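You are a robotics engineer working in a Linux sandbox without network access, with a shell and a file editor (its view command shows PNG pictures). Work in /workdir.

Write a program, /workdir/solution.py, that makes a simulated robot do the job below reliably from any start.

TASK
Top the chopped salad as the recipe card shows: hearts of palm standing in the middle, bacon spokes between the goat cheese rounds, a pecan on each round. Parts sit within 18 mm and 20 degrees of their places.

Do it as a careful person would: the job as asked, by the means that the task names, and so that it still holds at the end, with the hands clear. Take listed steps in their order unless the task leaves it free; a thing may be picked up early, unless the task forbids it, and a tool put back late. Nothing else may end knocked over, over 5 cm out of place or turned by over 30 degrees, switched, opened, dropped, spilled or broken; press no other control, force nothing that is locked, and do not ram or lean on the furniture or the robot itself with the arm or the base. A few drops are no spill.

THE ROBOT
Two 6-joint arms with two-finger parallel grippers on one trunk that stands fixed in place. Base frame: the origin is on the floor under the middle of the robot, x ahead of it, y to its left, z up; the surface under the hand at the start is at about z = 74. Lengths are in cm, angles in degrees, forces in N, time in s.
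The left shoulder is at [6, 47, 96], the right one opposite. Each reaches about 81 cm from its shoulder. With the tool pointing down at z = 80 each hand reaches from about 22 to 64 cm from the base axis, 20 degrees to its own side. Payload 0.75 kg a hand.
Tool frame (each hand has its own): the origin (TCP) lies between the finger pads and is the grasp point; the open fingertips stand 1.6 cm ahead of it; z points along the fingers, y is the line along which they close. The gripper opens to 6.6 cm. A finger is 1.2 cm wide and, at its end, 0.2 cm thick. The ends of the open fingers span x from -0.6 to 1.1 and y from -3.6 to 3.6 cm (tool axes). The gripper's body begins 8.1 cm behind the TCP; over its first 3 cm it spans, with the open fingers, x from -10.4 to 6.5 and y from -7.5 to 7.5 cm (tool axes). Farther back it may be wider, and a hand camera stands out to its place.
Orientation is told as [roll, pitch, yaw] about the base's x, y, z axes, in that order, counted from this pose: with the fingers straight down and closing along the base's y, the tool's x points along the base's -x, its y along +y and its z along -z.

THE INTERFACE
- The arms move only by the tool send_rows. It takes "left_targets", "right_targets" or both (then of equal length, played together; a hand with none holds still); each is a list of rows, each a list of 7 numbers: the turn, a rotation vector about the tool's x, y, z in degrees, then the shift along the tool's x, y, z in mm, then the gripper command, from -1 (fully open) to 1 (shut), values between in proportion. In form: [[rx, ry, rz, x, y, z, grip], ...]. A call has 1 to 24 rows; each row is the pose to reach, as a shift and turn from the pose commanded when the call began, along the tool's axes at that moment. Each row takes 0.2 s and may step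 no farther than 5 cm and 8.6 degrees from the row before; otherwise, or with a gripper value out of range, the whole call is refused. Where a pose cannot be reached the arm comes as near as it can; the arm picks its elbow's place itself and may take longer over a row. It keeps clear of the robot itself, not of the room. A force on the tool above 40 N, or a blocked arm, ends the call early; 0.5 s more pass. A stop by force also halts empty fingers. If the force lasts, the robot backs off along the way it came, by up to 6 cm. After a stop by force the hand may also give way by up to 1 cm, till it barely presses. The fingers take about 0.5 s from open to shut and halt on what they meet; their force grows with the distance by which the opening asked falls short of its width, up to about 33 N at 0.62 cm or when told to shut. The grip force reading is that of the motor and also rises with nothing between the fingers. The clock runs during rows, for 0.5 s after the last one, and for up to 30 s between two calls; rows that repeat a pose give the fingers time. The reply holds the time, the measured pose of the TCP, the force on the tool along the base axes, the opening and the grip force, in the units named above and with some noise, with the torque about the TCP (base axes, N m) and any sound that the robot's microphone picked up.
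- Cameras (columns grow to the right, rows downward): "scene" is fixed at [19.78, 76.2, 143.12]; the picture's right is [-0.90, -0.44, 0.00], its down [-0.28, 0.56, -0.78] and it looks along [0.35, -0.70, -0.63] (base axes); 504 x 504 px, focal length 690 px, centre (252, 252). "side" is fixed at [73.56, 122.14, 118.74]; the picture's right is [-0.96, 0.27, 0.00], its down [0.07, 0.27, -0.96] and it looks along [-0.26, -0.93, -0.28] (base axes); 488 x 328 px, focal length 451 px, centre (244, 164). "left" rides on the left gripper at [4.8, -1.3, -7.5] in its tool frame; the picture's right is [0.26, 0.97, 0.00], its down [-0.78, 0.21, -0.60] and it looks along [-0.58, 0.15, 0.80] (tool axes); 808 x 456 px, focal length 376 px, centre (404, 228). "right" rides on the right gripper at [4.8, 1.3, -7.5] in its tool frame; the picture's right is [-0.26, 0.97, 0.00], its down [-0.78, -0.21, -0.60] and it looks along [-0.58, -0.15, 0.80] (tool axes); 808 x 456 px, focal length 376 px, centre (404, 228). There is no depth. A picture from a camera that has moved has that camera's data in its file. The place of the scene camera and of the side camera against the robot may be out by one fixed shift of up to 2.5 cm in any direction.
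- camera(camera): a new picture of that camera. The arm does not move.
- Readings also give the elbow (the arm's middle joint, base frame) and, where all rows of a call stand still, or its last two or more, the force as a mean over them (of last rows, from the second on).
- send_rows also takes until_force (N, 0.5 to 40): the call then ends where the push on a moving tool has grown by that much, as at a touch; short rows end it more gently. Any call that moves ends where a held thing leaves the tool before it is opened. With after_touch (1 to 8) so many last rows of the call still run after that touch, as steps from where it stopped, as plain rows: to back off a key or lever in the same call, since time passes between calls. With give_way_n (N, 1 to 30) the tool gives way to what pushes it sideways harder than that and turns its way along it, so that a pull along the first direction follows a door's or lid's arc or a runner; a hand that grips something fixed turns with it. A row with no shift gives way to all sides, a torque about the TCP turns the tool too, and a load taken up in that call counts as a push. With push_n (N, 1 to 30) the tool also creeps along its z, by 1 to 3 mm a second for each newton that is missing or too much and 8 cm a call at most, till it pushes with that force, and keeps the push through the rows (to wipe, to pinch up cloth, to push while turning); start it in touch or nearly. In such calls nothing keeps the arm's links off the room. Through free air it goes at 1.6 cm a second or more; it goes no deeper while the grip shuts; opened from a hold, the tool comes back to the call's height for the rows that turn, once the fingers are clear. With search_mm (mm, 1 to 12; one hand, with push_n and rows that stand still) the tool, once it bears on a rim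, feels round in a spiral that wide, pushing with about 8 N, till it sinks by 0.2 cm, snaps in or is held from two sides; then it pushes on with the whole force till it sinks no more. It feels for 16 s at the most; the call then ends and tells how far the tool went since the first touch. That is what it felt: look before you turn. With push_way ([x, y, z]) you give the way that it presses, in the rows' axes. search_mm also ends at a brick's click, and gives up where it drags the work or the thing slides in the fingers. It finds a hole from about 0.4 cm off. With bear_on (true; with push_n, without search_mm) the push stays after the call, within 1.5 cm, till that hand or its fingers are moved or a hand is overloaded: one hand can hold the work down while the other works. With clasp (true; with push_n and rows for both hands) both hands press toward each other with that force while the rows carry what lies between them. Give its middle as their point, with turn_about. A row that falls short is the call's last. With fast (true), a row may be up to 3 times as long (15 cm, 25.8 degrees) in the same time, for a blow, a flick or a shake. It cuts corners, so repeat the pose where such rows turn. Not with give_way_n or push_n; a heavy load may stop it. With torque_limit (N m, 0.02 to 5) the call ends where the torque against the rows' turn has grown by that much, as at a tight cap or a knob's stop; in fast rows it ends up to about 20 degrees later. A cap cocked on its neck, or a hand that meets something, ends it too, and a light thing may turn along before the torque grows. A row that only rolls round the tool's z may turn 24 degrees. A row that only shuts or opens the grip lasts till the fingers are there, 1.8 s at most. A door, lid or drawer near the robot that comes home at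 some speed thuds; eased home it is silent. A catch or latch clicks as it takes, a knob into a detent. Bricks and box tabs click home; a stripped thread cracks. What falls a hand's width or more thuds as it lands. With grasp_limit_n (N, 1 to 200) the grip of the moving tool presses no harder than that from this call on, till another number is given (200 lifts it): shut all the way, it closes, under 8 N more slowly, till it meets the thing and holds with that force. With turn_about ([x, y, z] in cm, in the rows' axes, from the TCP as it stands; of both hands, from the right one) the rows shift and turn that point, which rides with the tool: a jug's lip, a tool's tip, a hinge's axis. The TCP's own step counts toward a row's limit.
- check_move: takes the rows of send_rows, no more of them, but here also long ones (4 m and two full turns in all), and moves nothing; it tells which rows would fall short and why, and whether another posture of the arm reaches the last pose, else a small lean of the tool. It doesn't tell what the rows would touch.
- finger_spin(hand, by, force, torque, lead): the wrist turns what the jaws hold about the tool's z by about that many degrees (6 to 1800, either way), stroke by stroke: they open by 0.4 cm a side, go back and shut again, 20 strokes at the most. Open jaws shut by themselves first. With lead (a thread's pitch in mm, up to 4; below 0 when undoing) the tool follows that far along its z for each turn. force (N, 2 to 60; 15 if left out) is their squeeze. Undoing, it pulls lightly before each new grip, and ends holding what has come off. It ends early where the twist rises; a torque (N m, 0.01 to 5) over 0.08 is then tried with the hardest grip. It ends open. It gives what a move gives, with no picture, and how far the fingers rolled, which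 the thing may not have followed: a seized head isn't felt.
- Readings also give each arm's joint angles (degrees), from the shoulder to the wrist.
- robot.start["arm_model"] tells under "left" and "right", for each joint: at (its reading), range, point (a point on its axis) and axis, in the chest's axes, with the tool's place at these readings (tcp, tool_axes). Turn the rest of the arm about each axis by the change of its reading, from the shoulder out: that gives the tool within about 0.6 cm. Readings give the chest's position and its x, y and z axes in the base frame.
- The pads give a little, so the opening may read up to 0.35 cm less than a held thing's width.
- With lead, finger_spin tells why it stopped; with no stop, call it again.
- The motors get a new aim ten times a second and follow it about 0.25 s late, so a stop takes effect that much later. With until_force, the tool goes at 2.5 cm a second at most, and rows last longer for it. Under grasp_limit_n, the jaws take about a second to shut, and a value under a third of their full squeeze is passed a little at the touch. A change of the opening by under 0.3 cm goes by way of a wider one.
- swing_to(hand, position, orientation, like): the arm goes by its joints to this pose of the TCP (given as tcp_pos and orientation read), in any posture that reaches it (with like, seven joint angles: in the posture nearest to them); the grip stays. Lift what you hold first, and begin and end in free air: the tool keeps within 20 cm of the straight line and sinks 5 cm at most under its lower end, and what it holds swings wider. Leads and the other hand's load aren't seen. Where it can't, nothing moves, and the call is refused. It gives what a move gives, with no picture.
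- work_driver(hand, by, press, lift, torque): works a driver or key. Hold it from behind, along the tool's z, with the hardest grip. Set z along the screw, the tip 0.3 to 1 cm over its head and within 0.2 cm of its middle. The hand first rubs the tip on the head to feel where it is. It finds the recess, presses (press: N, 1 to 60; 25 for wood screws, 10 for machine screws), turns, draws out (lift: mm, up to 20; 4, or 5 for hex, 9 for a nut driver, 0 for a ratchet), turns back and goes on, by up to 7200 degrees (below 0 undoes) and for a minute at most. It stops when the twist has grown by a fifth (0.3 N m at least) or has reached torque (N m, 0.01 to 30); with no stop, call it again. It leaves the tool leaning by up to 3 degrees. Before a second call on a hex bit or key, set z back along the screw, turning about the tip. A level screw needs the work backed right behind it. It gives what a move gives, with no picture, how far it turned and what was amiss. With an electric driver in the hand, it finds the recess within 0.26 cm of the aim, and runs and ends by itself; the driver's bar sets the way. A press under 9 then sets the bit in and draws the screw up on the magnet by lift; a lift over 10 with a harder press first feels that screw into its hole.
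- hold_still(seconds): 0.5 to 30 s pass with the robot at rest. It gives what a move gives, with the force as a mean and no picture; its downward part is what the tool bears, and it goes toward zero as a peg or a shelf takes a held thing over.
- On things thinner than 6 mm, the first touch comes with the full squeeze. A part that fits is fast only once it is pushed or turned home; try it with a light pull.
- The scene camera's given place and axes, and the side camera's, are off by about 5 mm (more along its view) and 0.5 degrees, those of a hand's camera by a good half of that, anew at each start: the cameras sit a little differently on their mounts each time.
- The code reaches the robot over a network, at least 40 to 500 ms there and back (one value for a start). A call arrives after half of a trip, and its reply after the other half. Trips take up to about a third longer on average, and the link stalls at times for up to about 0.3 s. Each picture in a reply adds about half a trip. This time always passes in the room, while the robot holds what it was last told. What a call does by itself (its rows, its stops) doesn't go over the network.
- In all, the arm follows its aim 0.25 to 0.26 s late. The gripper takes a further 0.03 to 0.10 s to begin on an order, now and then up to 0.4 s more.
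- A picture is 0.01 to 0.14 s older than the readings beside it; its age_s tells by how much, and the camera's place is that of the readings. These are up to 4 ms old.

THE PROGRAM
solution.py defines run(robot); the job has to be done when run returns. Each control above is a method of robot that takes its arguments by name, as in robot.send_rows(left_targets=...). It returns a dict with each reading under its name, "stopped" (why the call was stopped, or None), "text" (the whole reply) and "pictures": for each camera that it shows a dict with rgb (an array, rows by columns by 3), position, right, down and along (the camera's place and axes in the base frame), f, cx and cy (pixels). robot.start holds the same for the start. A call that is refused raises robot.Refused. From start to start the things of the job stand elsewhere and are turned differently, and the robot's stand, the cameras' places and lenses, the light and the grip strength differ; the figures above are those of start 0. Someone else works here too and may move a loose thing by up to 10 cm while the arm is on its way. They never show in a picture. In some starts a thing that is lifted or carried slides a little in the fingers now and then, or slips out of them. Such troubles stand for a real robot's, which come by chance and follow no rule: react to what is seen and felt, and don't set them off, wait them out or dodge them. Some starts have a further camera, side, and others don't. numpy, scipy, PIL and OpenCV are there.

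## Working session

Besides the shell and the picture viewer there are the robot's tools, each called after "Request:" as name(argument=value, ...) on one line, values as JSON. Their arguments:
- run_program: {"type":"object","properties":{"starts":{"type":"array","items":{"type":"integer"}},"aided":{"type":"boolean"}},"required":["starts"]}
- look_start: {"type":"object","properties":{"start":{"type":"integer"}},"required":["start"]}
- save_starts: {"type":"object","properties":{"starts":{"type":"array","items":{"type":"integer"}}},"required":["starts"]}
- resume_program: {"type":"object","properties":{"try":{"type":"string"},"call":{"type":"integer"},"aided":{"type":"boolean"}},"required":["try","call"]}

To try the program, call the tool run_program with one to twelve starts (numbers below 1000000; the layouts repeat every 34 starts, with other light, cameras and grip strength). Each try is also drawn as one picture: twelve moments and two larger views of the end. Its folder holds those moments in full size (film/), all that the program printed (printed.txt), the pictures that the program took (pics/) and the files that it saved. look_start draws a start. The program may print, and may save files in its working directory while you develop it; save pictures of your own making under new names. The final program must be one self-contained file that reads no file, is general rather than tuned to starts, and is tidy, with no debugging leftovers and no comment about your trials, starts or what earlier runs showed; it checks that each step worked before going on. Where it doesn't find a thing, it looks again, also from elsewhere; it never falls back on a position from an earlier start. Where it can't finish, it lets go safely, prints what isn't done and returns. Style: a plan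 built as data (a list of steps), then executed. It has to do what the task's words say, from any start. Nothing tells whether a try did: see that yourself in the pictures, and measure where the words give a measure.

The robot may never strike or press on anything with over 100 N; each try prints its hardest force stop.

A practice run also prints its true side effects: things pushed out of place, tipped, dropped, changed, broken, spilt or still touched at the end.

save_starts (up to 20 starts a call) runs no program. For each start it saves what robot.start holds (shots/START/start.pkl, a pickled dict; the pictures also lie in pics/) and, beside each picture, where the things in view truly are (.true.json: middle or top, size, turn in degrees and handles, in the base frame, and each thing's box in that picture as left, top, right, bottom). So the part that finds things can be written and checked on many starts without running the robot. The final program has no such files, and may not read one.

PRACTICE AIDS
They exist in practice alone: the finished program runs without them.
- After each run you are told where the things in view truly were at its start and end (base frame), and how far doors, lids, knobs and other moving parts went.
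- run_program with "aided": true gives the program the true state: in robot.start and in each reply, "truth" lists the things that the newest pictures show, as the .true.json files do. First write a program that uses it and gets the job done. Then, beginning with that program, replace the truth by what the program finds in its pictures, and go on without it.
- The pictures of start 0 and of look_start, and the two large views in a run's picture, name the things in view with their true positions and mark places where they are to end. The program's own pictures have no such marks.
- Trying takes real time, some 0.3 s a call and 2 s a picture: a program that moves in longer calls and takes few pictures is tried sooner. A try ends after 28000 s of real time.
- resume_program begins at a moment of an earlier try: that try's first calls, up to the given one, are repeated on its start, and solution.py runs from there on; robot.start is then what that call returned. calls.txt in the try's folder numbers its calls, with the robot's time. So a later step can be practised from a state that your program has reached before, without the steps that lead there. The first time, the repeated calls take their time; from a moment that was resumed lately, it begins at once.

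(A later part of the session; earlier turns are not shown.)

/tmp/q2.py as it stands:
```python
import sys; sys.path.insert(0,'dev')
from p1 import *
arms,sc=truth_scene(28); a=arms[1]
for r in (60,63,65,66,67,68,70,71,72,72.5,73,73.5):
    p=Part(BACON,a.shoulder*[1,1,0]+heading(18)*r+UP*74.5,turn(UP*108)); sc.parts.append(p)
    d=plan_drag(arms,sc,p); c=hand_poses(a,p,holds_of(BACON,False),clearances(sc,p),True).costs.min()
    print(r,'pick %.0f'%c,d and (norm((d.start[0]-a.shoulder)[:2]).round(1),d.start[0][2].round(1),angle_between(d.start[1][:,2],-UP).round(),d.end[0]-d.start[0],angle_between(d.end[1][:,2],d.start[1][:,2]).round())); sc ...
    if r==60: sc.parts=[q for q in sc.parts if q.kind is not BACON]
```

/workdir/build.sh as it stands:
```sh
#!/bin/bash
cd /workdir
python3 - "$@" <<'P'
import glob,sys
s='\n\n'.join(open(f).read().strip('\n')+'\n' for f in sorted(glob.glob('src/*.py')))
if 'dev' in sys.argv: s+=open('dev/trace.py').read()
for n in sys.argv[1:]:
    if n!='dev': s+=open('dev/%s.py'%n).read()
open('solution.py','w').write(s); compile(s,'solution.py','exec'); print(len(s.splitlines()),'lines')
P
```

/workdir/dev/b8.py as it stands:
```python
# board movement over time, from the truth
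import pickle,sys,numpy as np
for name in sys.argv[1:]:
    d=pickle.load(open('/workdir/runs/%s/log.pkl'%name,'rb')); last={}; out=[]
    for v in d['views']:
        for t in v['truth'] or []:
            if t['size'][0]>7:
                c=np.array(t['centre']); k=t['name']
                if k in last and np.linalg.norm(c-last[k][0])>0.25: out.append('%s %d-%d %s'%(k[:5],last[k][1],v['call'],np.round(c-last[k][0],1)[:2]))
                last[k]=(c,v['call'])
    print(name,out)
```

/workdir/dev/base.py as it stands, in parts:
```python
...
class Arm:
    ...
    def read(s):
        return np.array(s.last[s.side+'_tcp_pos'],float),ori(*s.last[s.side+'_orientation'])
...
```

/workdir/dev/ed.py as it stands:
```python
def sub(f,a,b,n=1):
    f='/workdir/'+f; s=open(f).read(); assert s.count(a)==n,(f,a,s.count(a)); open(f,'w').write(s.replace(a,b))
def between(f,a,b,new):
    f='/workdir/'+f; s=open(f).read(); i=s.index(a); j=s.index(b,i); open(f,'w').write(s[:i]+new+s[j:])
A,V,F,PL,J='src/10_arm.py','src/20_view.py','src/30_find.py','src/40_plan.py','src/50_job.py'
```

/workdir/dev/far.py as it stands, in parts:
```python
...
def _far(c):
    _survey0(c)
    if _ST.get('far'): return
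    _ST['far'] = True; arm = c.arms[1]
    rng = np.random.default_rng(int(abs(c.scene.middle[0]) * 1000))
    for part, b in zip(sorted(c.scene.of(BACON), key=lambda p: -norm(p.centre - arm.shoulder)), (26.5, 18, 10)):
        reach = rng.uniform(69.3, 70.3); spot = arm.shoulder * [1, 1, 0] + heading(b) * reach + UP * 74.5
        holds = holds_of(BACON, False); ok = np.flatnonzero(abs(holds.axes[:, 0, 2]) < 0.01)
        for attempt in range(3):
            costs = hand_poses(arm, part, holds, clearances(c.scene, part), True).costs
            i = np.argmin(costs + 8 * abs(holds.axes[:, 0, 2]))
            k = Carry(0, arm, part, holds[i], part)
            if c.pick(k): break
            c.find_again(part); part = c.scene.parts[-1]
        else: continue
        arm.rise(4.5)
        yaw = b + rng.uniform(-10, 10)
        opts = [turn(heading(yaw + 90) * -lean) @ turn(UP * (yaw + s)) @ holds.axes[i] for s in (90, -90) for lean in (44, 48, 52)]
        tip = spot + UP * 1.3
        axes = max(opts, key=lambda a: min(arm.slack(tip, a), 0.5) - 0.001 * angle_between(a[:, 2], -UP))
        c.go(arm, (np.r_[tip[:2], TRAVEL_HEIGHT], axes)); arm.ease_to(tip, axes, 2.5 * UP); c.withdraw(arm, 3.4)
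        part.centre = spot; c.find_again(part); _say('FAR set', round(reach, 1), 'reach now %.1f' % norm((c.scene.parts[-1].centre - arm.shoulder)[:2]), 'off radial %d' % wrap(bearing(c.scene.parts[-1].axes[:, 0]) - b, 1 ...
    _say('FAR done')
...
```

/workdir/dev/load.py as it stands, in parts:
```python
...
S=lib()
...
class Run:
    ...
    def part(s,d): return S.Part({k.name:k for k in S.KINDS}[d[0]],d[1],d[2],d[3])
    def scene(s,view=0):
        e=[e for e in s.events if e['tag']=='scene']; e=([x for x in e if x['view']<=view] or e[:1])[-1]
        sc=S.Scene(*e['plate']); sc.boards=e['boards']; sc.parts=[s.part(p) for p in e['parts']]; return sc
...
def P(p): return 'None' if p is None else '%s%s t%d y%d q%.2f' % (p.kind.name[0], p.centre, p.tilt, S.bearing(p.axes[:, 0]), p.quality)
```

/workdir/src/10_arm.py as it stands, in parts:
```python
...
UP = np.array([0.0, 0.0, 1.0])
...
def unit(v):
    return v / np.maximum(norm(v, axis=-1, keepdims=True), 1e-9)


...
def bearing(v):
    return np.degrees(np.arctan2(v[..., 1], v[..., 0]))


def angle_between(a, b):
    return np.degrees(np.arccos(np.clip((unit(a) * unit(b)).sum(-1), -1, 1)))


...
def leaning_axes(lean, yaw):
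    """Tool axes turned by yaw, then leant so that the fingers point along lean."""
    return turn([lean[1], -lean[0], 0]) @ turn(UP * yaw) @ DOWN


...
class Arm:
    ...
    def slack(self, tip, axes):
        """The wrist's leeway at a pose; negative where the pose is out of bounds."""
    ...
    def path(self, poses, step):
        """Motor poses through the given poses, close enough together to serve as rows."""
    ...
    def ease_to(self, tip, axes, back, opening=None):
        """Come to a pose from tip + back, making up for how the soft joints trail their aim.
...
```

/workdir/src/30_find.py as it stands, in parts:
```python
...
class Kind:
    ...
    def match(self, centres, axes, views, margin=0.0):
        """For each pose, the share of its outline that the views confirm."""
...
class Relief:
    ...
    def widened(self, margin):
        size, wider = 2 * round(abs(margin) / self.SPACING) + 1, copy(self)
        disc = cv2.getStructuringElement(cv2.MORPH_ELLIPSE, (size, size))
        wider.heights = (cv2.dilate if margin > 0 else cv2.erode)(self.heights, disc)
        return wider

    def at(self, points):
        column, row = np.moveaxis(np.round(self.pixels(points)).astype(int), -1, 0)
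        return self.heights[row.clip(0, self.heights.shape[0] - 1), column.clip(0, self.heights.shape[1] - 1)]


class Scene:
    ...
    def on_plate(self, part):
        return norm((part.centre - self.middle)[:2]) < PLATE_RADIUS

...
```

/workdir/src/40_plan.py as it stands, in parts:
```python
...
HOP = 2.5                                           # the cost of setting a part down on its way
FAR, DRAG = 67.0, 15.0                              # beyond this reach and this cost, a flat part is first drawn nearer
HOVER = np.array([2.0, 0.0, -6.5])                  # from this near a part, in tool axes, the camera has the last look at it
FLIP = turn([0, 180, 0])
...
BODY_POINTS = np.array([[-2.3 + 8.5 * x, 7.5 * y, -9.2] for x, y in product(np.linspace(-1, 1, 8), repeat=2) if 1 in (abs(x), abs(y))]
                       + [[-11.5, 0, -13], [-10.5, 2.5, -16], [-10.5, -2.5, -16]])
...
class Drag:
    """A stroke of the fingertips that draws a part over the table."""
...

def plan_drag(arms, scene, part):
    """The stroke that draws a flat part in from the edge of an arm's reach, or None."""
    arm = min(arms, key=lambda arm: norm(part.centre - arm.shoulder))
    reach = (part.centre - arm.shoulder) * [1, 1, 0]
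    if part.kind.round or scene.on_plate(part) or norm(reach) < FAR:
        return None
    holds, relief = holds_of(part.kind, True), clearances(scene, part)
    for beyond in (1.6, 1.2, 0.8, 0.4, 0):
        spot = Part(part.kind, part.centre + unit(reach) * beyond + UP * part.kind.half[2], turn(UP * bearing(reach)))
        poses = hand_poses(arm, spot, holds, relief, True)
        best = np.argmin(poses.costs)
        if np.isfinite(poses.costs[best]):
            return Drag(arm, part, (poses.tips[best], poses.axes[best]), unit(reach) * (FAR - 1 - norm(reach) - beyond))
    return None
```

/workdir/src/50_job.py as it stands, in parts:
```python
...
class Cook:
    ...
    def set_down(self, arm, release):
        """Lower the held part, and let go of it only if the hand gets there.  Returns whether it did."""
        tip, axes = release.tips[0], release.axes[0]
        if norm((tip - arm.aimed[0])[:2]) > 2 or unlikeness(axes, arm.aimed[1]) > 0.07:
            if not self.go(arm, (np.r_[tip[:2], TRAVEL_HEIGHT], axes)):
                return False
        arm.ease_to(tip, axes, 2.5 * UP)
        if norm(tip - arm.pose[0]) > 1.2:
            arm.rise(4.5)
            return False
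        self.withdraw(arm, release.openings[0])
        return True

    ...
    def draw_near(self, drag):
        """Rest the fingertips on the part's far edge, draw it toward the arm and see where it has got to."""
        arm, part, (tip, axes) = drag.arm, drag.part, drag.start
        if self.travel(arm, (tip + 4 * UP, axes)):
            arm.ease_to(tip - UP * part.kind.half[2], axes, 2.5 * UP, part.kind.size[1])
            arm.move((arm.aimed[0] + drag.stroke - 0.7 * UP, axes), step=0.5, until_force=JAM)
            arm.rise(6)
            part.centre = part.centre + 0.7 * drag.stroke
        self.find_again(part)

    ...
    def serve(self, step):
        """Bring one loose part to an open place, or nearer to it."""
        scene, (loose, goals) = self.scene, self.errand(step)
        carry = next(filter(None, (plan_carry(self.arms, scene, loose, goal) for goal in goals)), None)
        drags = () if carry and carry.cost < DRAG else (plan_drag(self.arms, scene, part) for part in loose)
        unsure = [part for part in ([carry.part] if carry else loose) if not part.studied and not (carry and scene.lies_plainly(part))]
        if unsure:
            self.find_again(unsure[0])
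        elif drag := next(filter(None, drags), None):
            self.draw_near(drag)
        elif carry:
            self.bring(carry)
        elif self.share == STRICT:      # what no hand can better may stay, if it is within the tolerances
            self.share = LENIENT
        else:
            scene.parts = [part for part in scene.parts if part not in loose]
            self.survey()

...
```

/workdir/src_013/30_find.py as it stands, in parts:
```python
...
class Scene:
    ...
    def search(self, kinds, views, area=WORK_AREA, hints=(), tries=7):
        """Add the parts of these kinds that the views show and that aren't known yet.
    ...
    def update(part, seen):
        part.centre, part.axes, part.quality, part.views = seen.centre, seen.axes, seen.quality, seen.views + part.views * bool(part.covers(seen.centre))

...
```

```bash
cd /workdir && python3 dev/b8.py 025_start126 025_start114; cat > dev/dist.py <<'E'
# parts that moved far while no hand held anything
import pickle,sys,glob,numpy as np,re
from numpy.linalg import norm
for f in sorted(glob.glob('/workdir/runs/'+sys.argv[1]+'/trace.txt')):
    L=open(f).read().split('\n'); out=[]
    for i,l in enumerate(L):
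        if 'PICK' not in l: continue
        blk=[]
        for m in L[i+1:i+14]:
            if 'PICK' in m or 'picked True' in m: break
            blk.append(m)
        to=[m for m in blk if re.match(r' *[\d.]+   -> ',m) and 'TRUE' in m]
        if not to or not any('picked False' in m for m in blk): continue
        num=lambda s:np.array(s.split(),float)
        a=num(re.search(r'cost \S+ \w\[([^\]]*)\]',l).group(1)); b=num(re.search(r'TRUE\[([^\]]*)\]',to[0]).group(1))
        R=lambda p:min(norm(p[:2]-[6,47]),norm(p[:2]-[6,-47]))
        if norm(a-b)>3: out.append('%s t%s %s->%s d%.0f reach %.0f->%.0f'%(re.search(r'cost \S+ (\w)',l).group(1),l.split()[0],np.round(a[:2]),np.round(b[:2]),norm(a-b),R(a),R(b)))
    if out: print(f.split('/')[-2],*out)
E
python3 dev/dist.py '0*'; ls runs | wc -l
```

```text
025_start126 ['white 219-231 [-3.7 -0.2]']
025_start114 []
010_start0 b t243.9 [ 52. -29.]->[ 57. -24.] d7 reach 50->56
010_start19 h t197.7 [50. 43.]->[46. 36.] d9 reach 44->42
013_start12 b t333.1 [ 39. -23.]->[ 32. -22.] d7 reach 40->36
014_start1 h t188.8 [48. 36.]->[48. 28.] d8 reach 43->46
014_start12 b t274.1 [ 31. -26.]->[ 30. -19.] d8 reach 33->37
014_start5 h t237.2 [58. 36.]->[57. 28.] d8 reach 53->55
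018_start1 b t377.5 [ 59. -52.]->[ 51. -48.] d8 reach 53->45
018_start5 h t150.7 [33.  9.]->[40.  9.] d7 reach 46->51
018_start56 h t173.2 [30. 20.]->[36. 24.] d6 reach 37->38
019_start39 h t1126.3 [33.  9.]->[40.  9.] d8 reach 46->52
019_start49 g t546.8 [52. 21.]->[43. 25.] d9 reach 52->43
019_start57 b t389.0 [ 62. -43.]->[ 70. -48.] d9 reach 57->64
020_start11 h t120.9 [53. 32.]->[55. 27.] d5 reach 49->53
020_start39 p t1185.3 [49.  0.]->[57.  2.] d9 reach 63->68
020_start9 h t76.5 [38. 11.]->[40. 19.] d9 reach 48->44
021_start26 h t189.2 [67. 31.]->[76. 34.] d9 reach 63->71
022_start94 b t432.9 [33. -9.]->[27. -7.] d6 reach 47->45
022_start95 h t201.9 [68. 46.]->[60. 50.] d9 reach 62->54
022_start97 b t507.2 [33. -0.]->[26. -6.] d10 reach 54->45
023_start80 b t305.4 [33. -9.]->[ 26. -16.] d11 reach 47->36
88
```

```bash
cd /workdir && PYTHONPATH=dev python3 - <<'E'
from ed import *
s=open('/workdir/'+PL).read(); s=s[:s.index('def plan_drag')]+'''def plan_drag(arms, scene, part):
    """The stroke that draws a flat part in from the edge of an arm's reach, or None."""
    arm = min(arms, key=lambda arm: norm(part.centre - arm.shoulder))
    reach = (part.centre - arm.shoulder) * [1, 1, 0]
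    if part.kind.round or scene.on_plate(part) or norm(reach) < FAR:
        return None
    out, relief = unit(reach), scene.relief(part).widened(0.4)
    for beyond, lean in product((2.2, 1.8, 1.4, 1.0, 0.6, 0.2, -0.2), (45, 49, 53)):
        tip, axes = part.centre + beyond * out, leaning_axes(lean * out[:2], bearing(out))
        body = tip + BODY_POINTS @ axes.T - out * np.linspace(0, STROKE, 3)[:, None, None]
        if arm.slack(tip, axes) > 0 and (body[..., 2] > relief.at(body) + 0.5).all():
            return Drag(arm, part, (tip, axes), -STROKE * out)
    return None
'''; open('/workdir/'+PL,'w').write(s)
sub(PL,'''FAR, DRAG = 67.0, 15.0                              # beyond this reach and this cost, a flat part is first drawn nearer
''','''FAR, DEAR, STROKE = 67.0, 15.0, 4.5                 # beyond this reach and cost, a flat part is first drawn this much nearer
''')
sub(J,'carry.cost < DRAG','carry.cost < DEAR')
sub(J,'arm.ease_to(tip - UP * part.kind.half[2], axes,','arm.ease_to(tip, axes,')
sub(J,'part.centre + 0.7 * drag.stroke','part.centre + drag.stroke')
sub('/../tmp/q2.py',"d.end[0]-d.start[0],angle_between(d.end[1][:,2],d.start[1][:,2]).round()","d.start[1][:,0],d.stroke") if 0 else None
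E
sed -i 's/d.end\[0\]-d.start\[0\],angle_between(d.end\[1\]\[:,2\],d.start\[1\]\[:,2\]).round()/d.start[1][:,0],d.stroke/; s/(60,63,65,66,67,68,70,71,72,72.5,73,73.5)/(60,68,70,71,72,72.5,73,73.5,74)/' /tmp/q2.py; python3 /tmp/q2.py | sed 's/np.float64//g'
```

```text
60 pick 2 None
68 pick 11 ((70.2), (74.5), (45.0), array([-0.7, -0.2, -0.7]), array([-4.3, -1.4,  0. ]))
70 pick 19 ((72.2), (74.5), (45.0), array([-0.7, -0.2, -0.7]), array([-4.3, -1.4,  0. ]))
71 pick inf ((73.2), (74.5), (49.0), array([-0.6, -0.2, -0.8]), array([-4.3, -1.4,  0. ]))
72 pick inf ((73.0), (74.5), (49.0), array([-0.6, -0.2, -0.8]), array([-4.3, -1.4,  0. ]))
72.5 pick inf ((73.1), (74.5), (49.0), array([-0.6, -0.2, -0.8]), array([-4.3, -1.4,  0. ]))
73 pick inf ((73.2), (74.5), (49.0), array([-0.6, -0.2, -0.8]), array([-4.3, -1.4,  0. ]))
73.5 pick inf None
74 pick inf None
```

```bash
cd /workdir && sed -i 's/rng.uniform(69.3, 70.3)/rng.uniform(69.6, 71.0)/' dev/far.py && ./build.sh dev far
```

```text
1601 lines
```

Request:
run_program(starts=[134,109,126], aided=true)

```text
start 134: the program ran to its end; ended at 1126 s after 426 calls; force stops 0; side effects: none; picture: runs/026_start134/film.png
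truly, at the start (base frame, cm): salad plate middle [52.9, -5.0, 75.4], turned -90.0 degrees; heart of palm piece middle [53.6, 30.7, 76.3], turned 85.0 degrees; heart of palm piece middle [35.9, 24.4, 75.3], turned 76.0 degrees; heart of palm piece middle [34.6, 18.5, 75.3], turned -42.0 degrees; bacon strip middle [57.1, -23.2, 75.5], turned 15.0 degrees; bacon strip middle [63.0, -53.1, 74.5], turned 78.0 degrees; bacon strip middle [61.0, -39.5, 75.1], turned -162.0 degrees; goat cheese round middle [56.7, 42.4, 74.8], turned 22.0 degrees; goat cheese round middle [55.9, 24.1, 75.8], turned 33.0 degrees; goat cheese round middle [56.7, 14.1, 75.8], turned -59.0 degrees; candied pecan middle [35.4, -12.2, 74.5], turned -18.0 degrees; candied pecan middle [44.6, -32.7, 75.5], turned -1.0 degrees; candied pecan middle [45.1, -39.9, 75.5], turned 7.0 degrees; white prep board middle [49.3, -32.4, 74.5], turned -86.0 degrees; maple prep board middle [51.0, 23.5, 74.5], turned -90.0 degrees
truly, at the end (base frame, cm): salad plate middle [52.9, -5.0, 75.4], turned -90.0 degrees; heart of palm piece middle [53.6, 30.7, 76.3], turned 85.0 degrees; heart of palm piece middle [35.9, 24.4, 75.3], turned 76.0 degrees; heart of palm piece middle [34.6, 18.5, 75.3], turned -42.0 degrees; bacon strip middle [56.1, 0.6, 77.3], turned 60.0 degrees; bacon strip middle [68.0, -15.7, 74.5], turned 118.0 degrees; bacon strip middle [71.0, -35.3, 75.1], turned 89.0 degrees; goat cheese round middle [56.7, 42.4, 74.8], turned 22.0 degrees; goat cheese round middle [55.9, 24.1, 75.8], turned 33.0 degrees; goat cheese round middle [56.7, 14.1, 75.8], turned -59.0 degrees; candied pecan middle [35.4, -12.2, 74.5], turned -18.0 degrees; candied pecan middle [44.8, -32.5, 75.5], turned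 -2.0 degrees; candied pecan middle [45.2, -39.6, 75.5], turned 6.0 degrees; white prep board middle [49.5, -32.2, 74.5], turned -87.0 degrees; maple prep board middle [51.0, 23.5, 74.5], turned -90.0 degrees
Not finished: the parts would not stay in their places. Not in place: 2 x bacon strip

start 109: the program ran to its end; ended at 638 s after 260 calls; force stops 0; side effects: none; picture: runs/026_start109/film.png
truly, at the start (base frame, cm): salad plate middle [50.3, 0.8, 75.4], turned -92.0 degrees; heart of palm piece middle [38.1, 41.3, 76.3], turned -21.0 degrees; heart of palm piece middle [68.7, 18.1, 75.3], turned 15.0 degrees; heart of palm piece middle [46.3, 27.2, 76.3], turned 74.0 degrees; bacon strip middle [58.6, -24.6, 75.5], turned -135.0 degrees; bacon strip middle [31.1, -8.3, 74.5], turned 69.0 degrees; bacon strip middle [58.7, -44.4, 75.5], turned 171.0 degrees; goat cheese round middle [46.6, 41.3, 75.8], turned 48.0 degrees; goat cheese round middle [50.8, 34.0, 75.8], turned 13.0 degrees; goat cheese round middle [53.1, 27.1, 75.8], turned 21.0 degrees; candied pecan middle [50.1, -20.5, 75.0], turned 178.0 degrees; candied pecan middle [48.6, -32.5, 75.5], turned -15.0 degrees; candied pecan middle [49.0, -39.0, 75.5], turned 88.0 degrees; maple prep board middle [47.0, 32.7, 74.5], turned -72.0 degrees; white prep board middle [53.2, -33.3, 74.5], turned -100.0 degrees
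truly, at the end (base frame, cm): salad plate middle [50.3, 0.8, 75.4], turned -92.0 degrees; heart of palm piece middle [38.1, 41.3, 76.3], turned -21.0 degrees; heart of palm piece middle [68.7, 18.1, 75.3], turned 15.0 degrees; heart of palm piece middle [46.3, 27.2, 76.3], turned 74.0 degrees; bacon strip middle [53.5, -5.4, 77.3], turned -62.0 degrees; bacon strip middle [53.8, 6.4, 77.3], turned 59.0 degrees; bacon strip middle [43.7, 0.7, 77.3], turned 175.0 degrees; goat cheese round middle [46.6, 41.3, 75.8], turned 48.0 degrees; goat cheese round middle [50.8, 34.0, 75.8], turned 13.0 degrees; goat cheese round middle [53.1, 27.1, 75.8], turned 21.0 degrees; candied pecan middle [49.9, -20.5, 75.0], turned 170.0 degrees; candied pecan middle [48.7, -32.6, 75.5], turned -14.0 degrees; candied pecan middle [49.1, -39.1, 75.5], turned 88.0 degrees; maple prep board middle [47.0, 32.7, 74.5], turned -72.0 degrees; white prep board middle [53.3, -33.4, 74.5], turned -99.0 degrees
The salad is topped.

start 126: the program ran to its end; ended at 1396 s after 621 calls; force stops 0; side effects: none; picture: runs/026_start126/film.png
truly, at the start (base frame, cm): salad plate middle [51.8, 4.1, 75.4], turned -90.0 degrees; heart of palm piece middle [63.9, 21.2, 75.3], turned -93.0 degrees; heart of palm piece middle [37.9, 46.2, 75.3], turned -156.0 degrees; heart of palm piece middle [28.7, 22.8, 75.3], turned -84.0 degrees; bacon strip middle [35.4, -30.4, 74.5], turned 145.0 degrees; bacon strip middle [57.3, -39.6, 74.5], turned 11.0 degrees; bacon strip middle [70.1, -25.1, 74.5], turned -91.0 degrees; goat cheese round middle [55.0, 40.7, 75.8], turned 7.0 degrees; goat cheese round middle [55.0, 33.5, 75.8], turned -5.0 degrees; goat cheese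 round middle [54.0, 23.1, 75.8], turned 115.0 degrees; candied pecan middle [48.0, -13.5, 75.5], turned -98.0 degrees; candied pecan middle [48.3, -23.4, 75.5], turned -109.0 degrees; candied pecan middle [48.6, -31.2, 75.5], turned -29.0 degrees; white prep board middle [51.5, -23.4, 74.5], turned -89.0 degrees; maple prep board middle [51.0, 33.5, 74.5], turned -90.0 degrees
truly, at the end (base frame, cm): salad plate middle [51.8, 4.1, 75.4], turned -90.0 degrees; heart of palm piece middle [63.9, 21.2, 75.3], turned -93.0 degrees; heart of palm piece middle [37.9, 46.2, 75.3], turned -156.0 degrees; heart of palm piece middle [28.7, 22.8, 75.3], turned -84.0 degrees; bacon strip middle [76.2, -28.1, 74.5], turned 98.0 degrees; bacon strip middle [55.1, 9.7, 77.3], turned 60.0 degrees; bacon strip middle [54.9, -1.7, 77.3], turned -61.0 degrees; goat cheese round middle [55.0, 40.7, 75.8], turned 7.0 degrees; goat cheese round middle [55.0, 33.5, 75.8], turned -5.0 degrees; goat cheese round middle [54.0, 23.1, 75.8], turned 115.0 degrees; candied pecan middle [48.0, -13.5, 75.5], turned -98.0 degrees; candied pecan middle [48.3, -23.4, 75.5], turned -109.0 degrees; candied pecan middle [48.6, -31.2, 75.5], turned -29.0 degrees; maple prep board middle [51.0, 33.5, 74.5], turned -90.0 degrees; white prep board middle [51.5, -23.3, 74.5], turned -89.0 degrees
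Not finished: not everything was found. Not in place: 1 x bacon strip
```

```bash
cd /workdir && for r in 134 126; do echo == $r; grep -E "FAR" runs/026_start$r/trace.txt;  sed -n '/FAR done/,$p' runs/026_start$r/trace.txt | grep -E "DRAG|PICK|  -> |ease|picked F|!call" | cut -c1-175 | head -${N:-26}; done
```

```text
== 134
 189.4 FAR set 69.8 reach now 69.9 off radial -88
 244.8 FAR set 70.7 reach now 70.3 off radial 73
 291.0 FAR set 70.4 reach now 70.8 off radial -81
 291.0 FAR done
 291.0 PICK call 132 right cost 9.8 b[ 72.98 -25.78  74.99] t49 y91 q0.83 => b[56.65  0.9  77.3 ] t0 y59 q0.00
 312.5   ease [ 73.09 -25.46  75.06] lean46 slack 1.9 short [-0.2  -0.01 -0.18] calls 6 aim-pose [-0.21  0.44 -0.06] sup 6.4
 327.0   ease [56.91  1.28 78.38] lean36 slack 1.0 short [ 0.01 -0.01  0.07] calls 3 aim-pose [-0.15 -0.18 -0.46] sup 4.7
 336.3 DRAG call 154 b[ 75.71 -34.33  74.46] t0 y108 q0.84  TRUE[ 75.5 -34.5  74.7] t3 y105 [ 77.87 -33.94  74.46] lean49 [-4.43 -0.81  0.  ]
 352.9   ease [ 77.87 -33.94  74.46] lean49 slack 0.1 short [-0.19 -0.6  -3.11] calls 1 aim-pose [-0.18 -0.59 -0.59] sup 4.8
 375.1   -> b[ 76.96 -34.76  74.44] t0 y91 q0.88 TRUE[ 76.5 -34.8  74.5] t0 y91
 375.1 DRAG call 167 b[ 76.96 -34.76  74.44] t0 y91 q0.88  TRUE[ 76.5 -34.8  74.5] t0 y91 [ 77.95 -34.59  74.44] lean49 [-4.43 -0.77  0.  ]
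 396.5   ease [ 77.95 -34.59  74.44] lean49 slack 0.2 short [-0.5  -0.12 -0.82] calls 4 aim-pose [-0.01 -0.   -0.01] sup 6.3
 432.9   -> b[ 76.04 -34.84  75.16] t89 y-85 q0.60 TRUE[ 75.6 -34.8  75.1] t90 y91
 432.9 DRAG call 189 b[ 76.04 -34.84  75.16] t89 y-85 q0.60  TRUE[ 75.6 -34.8  75.1] t90 y91 [ 78.21 -34.47  75.16] lean49 [-4.43 -0.77  0.  ]
 451.5   ease [ 78.21 -34.47  75.16] lean49 slack 0.2 short [-0.19 -0.35 -0.72] calls 3 aim-pose [-0.1  -0.76 -0.8 ] sup 5.6
 473.8   -> b[ 71.47 -35.23  75.14] t89 y91 q0.59 TRUE[ 71.  -35.3  75.1] t90 y89
 473.8 PICK call 204 right cost 21.0 b[ 68.42 -15.57  74.45] t0 y118 q0.91 => b[ 56.65 -10.7   77.3 ] t0 y-59 q0.00
 488.2   picked False w 6.57
 504.6   -> b[ 68.38 -15.54  74.43] t0 y117 q0.90 TRUE[ 68.  -15.7  74.5] t0 y118
 504.6 PICK call 214 right cost 22.7 b[ 68.38 -15.54  74.43] t0 y117 q0.90 => b[ 56.65 -10.7   77.3 ] t0 y-59 q0.00
 519.9   picked False w 6.57
 536.3   -> b[ 68.39 -15.52  74.38] t0 y118 q0.91 TRUE[ 68.  -15.7  74.5] t0 y118
 536.3 PICK call 225 right cost 23.8 b[ 68.39 -15.52  74.38] t0 y118 q0.91 => b[ 56.65 -10.7   77.3 ] t0 y-59 q0.00
 552.4   picked False w 6.57
 568.8   -> b[ 68.43 -15.52  74.34] t0 y118 q0.90 TRUE[ 68.  -15.7  74.5] t0 y118
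 568.8 PICK call 236 right cost 24.1 b[ 68.43 -15.52  74.34] t0 y118 q0.90 => b[ 56.65 -10.7   77.3 ] t0 y-59 q0.00
 584.3   picked False w 6.57
 600.6   -> b[ 68.4  -15.52  74.36] t0 y118 q0.90 TRUE[ 68.  -15.7  74.5] t0 y118
 600.6 PICK call 247 right cost 24.0 b[ 68.4  -15.52  74.36] t0 y118 q0.90 => b[ 56.65 -10.7   77.3 ] t0 y-59 q0.00
 616.6   picked False w 6.57
== 126
 180.3 FAR set 70.9 reach now 71.7 off radial -70
 228.9 FAR set 70.0 reach now 70.5 off radial 88
 270.0 FAR set 69.8 reach now 70.3 off radial 89
 270.0 FAR done
 270.0 DRAG call 140 b[ 69.47 -13.6   74.43] t0 y135 q0.91  TRUE[ 68.9 -14.4  74.5] t0 y136 [ 70.71 -12.94  74.43] lean49 [-3.98 -2.1   0.  ]
 295.0   ease [ 70.71 -12.94  74.43] lean49 slack 0.1 short [-0.28 -0.19 -1.03] calls 3 aim-pose [-0.3   0.07 -1.14] sup 5.7
 316.8   -> b[ 64.96 -16.33  74.38] t0 y135 q0.96 TRUE[ 64.4 -17.1  74.5] t0 y135
 316.8 PICK call 156 right cost 9.0 b[ 64.96 -16.33  74.38] t0 y135 q0.96 => b[33.   0.  74.5] t0 y-90 q0.00
 341.7   ease [ 65.3  -16.51  74.12] lean37 slack 0.9 short [ 0.03 -0.41 -0.3 ] calls 4 aim-pose [-0.17 -0.92 -0.83] sup 4.6
 360.4   ease [33.    0.37 74.73] lean37 slack 13.3 short [-0.05 -0.01 -0.02] calls 3 aim-pose [-0.32 -0.19 -0.07] sup 2.5
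 368.3 PICK call 176 left cost 1.4 b[33.32 -0.14 74.46] t0 y-91 q0.97 => b[55.75 -1.2  77.3 ] t0 y-59 q0.00
 387.9   ease [33.22 -0.73 74.19] lean37 slack 12.7 short [-0.37  0.01 -0.23] calls 4 aim-pose [-0.31 -0.57 -0.52] sup 6.6
 403.2   ease [56.16 -1.96 77.34] lean37 slack 1.6 short [-0.06  0.13  0.1 ] calls 5 aim-pose [0.11 0.01 0.61] sup 5.8
 410.4 DRAG call 201 b[ 73.19 -25.53  74.48] t0 y106 q0.94  TRUE[ 72.5 -26.3  74.5] t0 y105 [ 74.9  -24.98  74.48] lean45 [-4.29 -1.37  0.  ]
 439.1   ease [ 74.9  -24.98  74.48] lean45 slack 0.3 short [-0.44 -0.09 -0.46] calls 5 aim-pose [-0.52 -0.01 -0.51] sup 10.0
 460.5   -> b[ 68.08 -27.18  74.43] t0 y104 q0.96 TRUE[ 67.3 -27.9  74.5] t0 y104
 460.5 PICK call 218 right cost 11.5 b[ 68.08 -27.18  74.43] t0 y104 q0.96 => b[33.   0.  74.5] t0 y29 q0.00
 486.5   ease [ 68.21 -26.8   74.46] lean33 slack 1.4 short [-0.31  0.42 -0.4 ] calls 4 aim-pose [-0.05  0.05 -0.  ] sup 9.4
 496.2   picked False w 5.29
 511.3   -> b[ 69.92 -27.52  74.5 ] t0 y78 q0.95 TRUE[ 69.2 -28.2  74.5] t0 y77
 511.3 PICK call 237 right cost 7.8 b[ 69.92 -27.52  74.5 ] t0 y78 q0.95 => b[33.   0.  74.5] t0 y89 q0.00
 538.3   ease [ 70.13 -27.23  74.15] lean37 slack 0.7 short [-0.43  0.34 -0.44] calls 4 aim-pose [-0.06  0.08 -0.01] sup 7.2
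 555.5   ease [33.02  0.56 74.65] lean37 slack 13.3 short [-0.09  0.07  0.06] calls 4 aim-pose [-0.36 -0.45 -0.05] sup 2.1
 562.2 PICK call 257 left cost 1.6 b[33.07  0.04 74.5 ] t0 y88 q0.99 => b[55.75 10.4  77.3 ] t0 y59 q0.00
 576.8   ease [33.37 -0.06 73.82] lean0 slack 4.9 short [ 0.01 -0.06 -0.22] calls 4 aim-pose [ 0.43 -0.52 -0.6 ] sup 6.2
 591.7   ease [55.67 10.25 77.51] lean13 slack 3.0 short [-0.01 -0.1  -0.  ] calls 3 aim-pose [ 0.11  0.12 -0.46] sup 1.1
 597.0 DRAG call 278 b[ 75.16 -34.64  74.58] t0 y99 q0.95  TRUE[ 74.4 -35.5  74.5] t0 y99 [ 77.32 -34.26  74.58] lean45 [-4.43 -0.79  0.  ]
 618.0   ease [ 77.32 -34.26  74.58] lean45 slack 0.2 short [-0.07  0.12 -0.01] calls 3 aim-pose [-0.14 -0.36 -0.96] sup 1.6
 639.1   -> b[ 76.98 -27.47  74.53] t0 y97 q0.93 TRUE[ 76.2 -28.1  74.5] t0 y98
 659.4   -> b[ 76.91 -27.36  74.58] t0 y98 q0.91 TRUE[ 76.2 -28.1  74.5] t0 y98
```

```bash
cd /workdir && awk '$1>=473.8 && $1<=520' runs/026_start134/trace.txt | grep -E "confirm|GO|!call" | cut -c1-175; cat > /tmp/q3.py <<'E'
import sys; sys.path.insert(0,'dev')
from load import *
globals().update({k:v for k,v in S.__dict__.items() if not k.startswith('__')})
r=Run('026_start134'); sc=r.scene(); e=[e for e in r.events if e['tag']=='confirm'][-1]; sc.parts=[r.part(d) for d in e['parts']]
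p=min(sc.parts,key=lambda p:norm(p.centre-e['prior'][1])); a=r.arms['right']; print(P(p),P(r.part(e['part'])),sc.middle)
reach=(p.centre-a.shoulder)*[1,1,0]; out=unit(reach); rel=sc.relief(p).widened(.4); print(norm(reach))
for beyond,lean in product((2.2,1.4),(37,41,45,49)):
    tip,axes=p.centre+beyond*out,leaning_axes(lean*out[:2],bearing(out)); body=tip+BODY_POINTS@axes.T-out*np.linspace(0,STROKE,3)[:,None,None]
    print(beyond,lean,'slack %.1f'%a.slack(tip,axes),(body[...,2]-rel.at(body)).min(axis=1))
E
python3 /tmp/q3.py
```

```text
 488.2   confirm b[ 68.49 -15.52  74.48] t0 y114 q0.76  TRUE[ 68.  -15.7  74.5] t0 y118
 519.9   confirm b[ 68.45 -15.53  74.48] t0 y115 q0.86  TRUE[ 68.  -15.7  74.5] t0 y118
b[ 68.41 -15.52  74.37] t0 y118 q0.89 b[ 68.51 -15.5   74.43] t0 y114 q0.86 [53.3 -4.9 76.8]
69.90776589103986
2.2 37 slack -1.1 [1.19 1.19 1.19]
2.2 41 slack -0.3 [0.45 0.45 0.45]
2.2 45 slack 0.4 [-0.3 -0.3 -0.3]
2.2 49 slack -99.0 [-1.07 -1.07 -1.07]
1.4 37 slack -0.3 [1.19 1.19 1.19]
1.4 41 slack 0.5 [0.45 0.45 0.45]
1.4 45 slack 1.2 [-0.3 -0.3 -0.3]
1.4 49 slack -99.0 [-1.07 -1.07 -1.07]
```

```bash
cd /workdir && grep -hE "ease .*calls [12] " runs/0{19,20,22,23,25,26}_*/trace.txt | cut -c1-150 | awk '{print}' | python3 -c "
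import sys,re,numpy as np
L=sys.stdin.read().splitlines(); print(len(L))
for l in L:
    s=np.array(re.search(r'short \[([^\]]*)\]',l).group(1).split(),float)
    if np.linalg.norm(s)>0.7: print(l)
"; cat runs/0{19,20,22,23,25,26}_*/trace.txt | grep -c " ease "
```

```text
6
 925.0   ease [27.97  2.57 74.42] lean31 slack 16.9 short [ 0.17  0.05 -1.16] calls 2 aim-pose [0.01 0.   0.  ] sup 9.4
1311.6   ease [ 55.12 -11.04  79.  ] lean38 slack 3.7 short [-0.12 -0.19 -1.23] calls 2 aim-pose [-0.14 -0.19 -0.54] sup 6.2
1320.6   ease [ 43.42 -29.25  75.59] lean37 slack 19.6 short [-0.27 -0.06 -0.96] calls 2 aim-pose [-0.31 -0.07 -0.27] sup 10.2
 803.5   ease [ 45.98 -28.65  75.12] lean37 slack 2.9 short [-1.28  0.53 -0.21] calls 1 aim-pose [-0.13  0.38  1.4 ] sup 14.1
 352.9   ease [ 77.87 -33.94  74.46] lean49 slack 0.1 short [-0.19 -0.6  -3.11] calls 1 aim-pose [-0.18 -0.59 -0.59] sup 4.8
1311
```

```bash
cd /workdir && cat build.sh && wc -l src/*.py && ls runs 2>/dev/null | tail -5; ls | head -50
```

```text
#!/bin/bash
cd /workdir
python3 - "$@" <<'P'
import glob,sys
s='\n\n'.join(open(f).read().strip('\n')+'\n' for f in sorted(glob.glob('src/*.py')))
if 'dev' in sys.argv: s+=open('dev/trace.py').read()
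for n in sys.argv[1:]:
    if n!='dev': s+=open('dev/%s.py'%n).read()
open('solution.py','w').write(s); compile(s,'solution.py','exec'); print(len(s.splitlines()),'lines')
P
  286 src/10_arm.py
  230 src/20_view.py
  428 src/30_find.py
  206 src/40_plan.py
  348 src/50_job.py
 1498 total
025_start126
025_start130
026_start109
026_start126
026_start134
build.sh
cache
dev
pics
runs
shots
solution.py
src
src_013
src_014
src_019
src_021
start0
```

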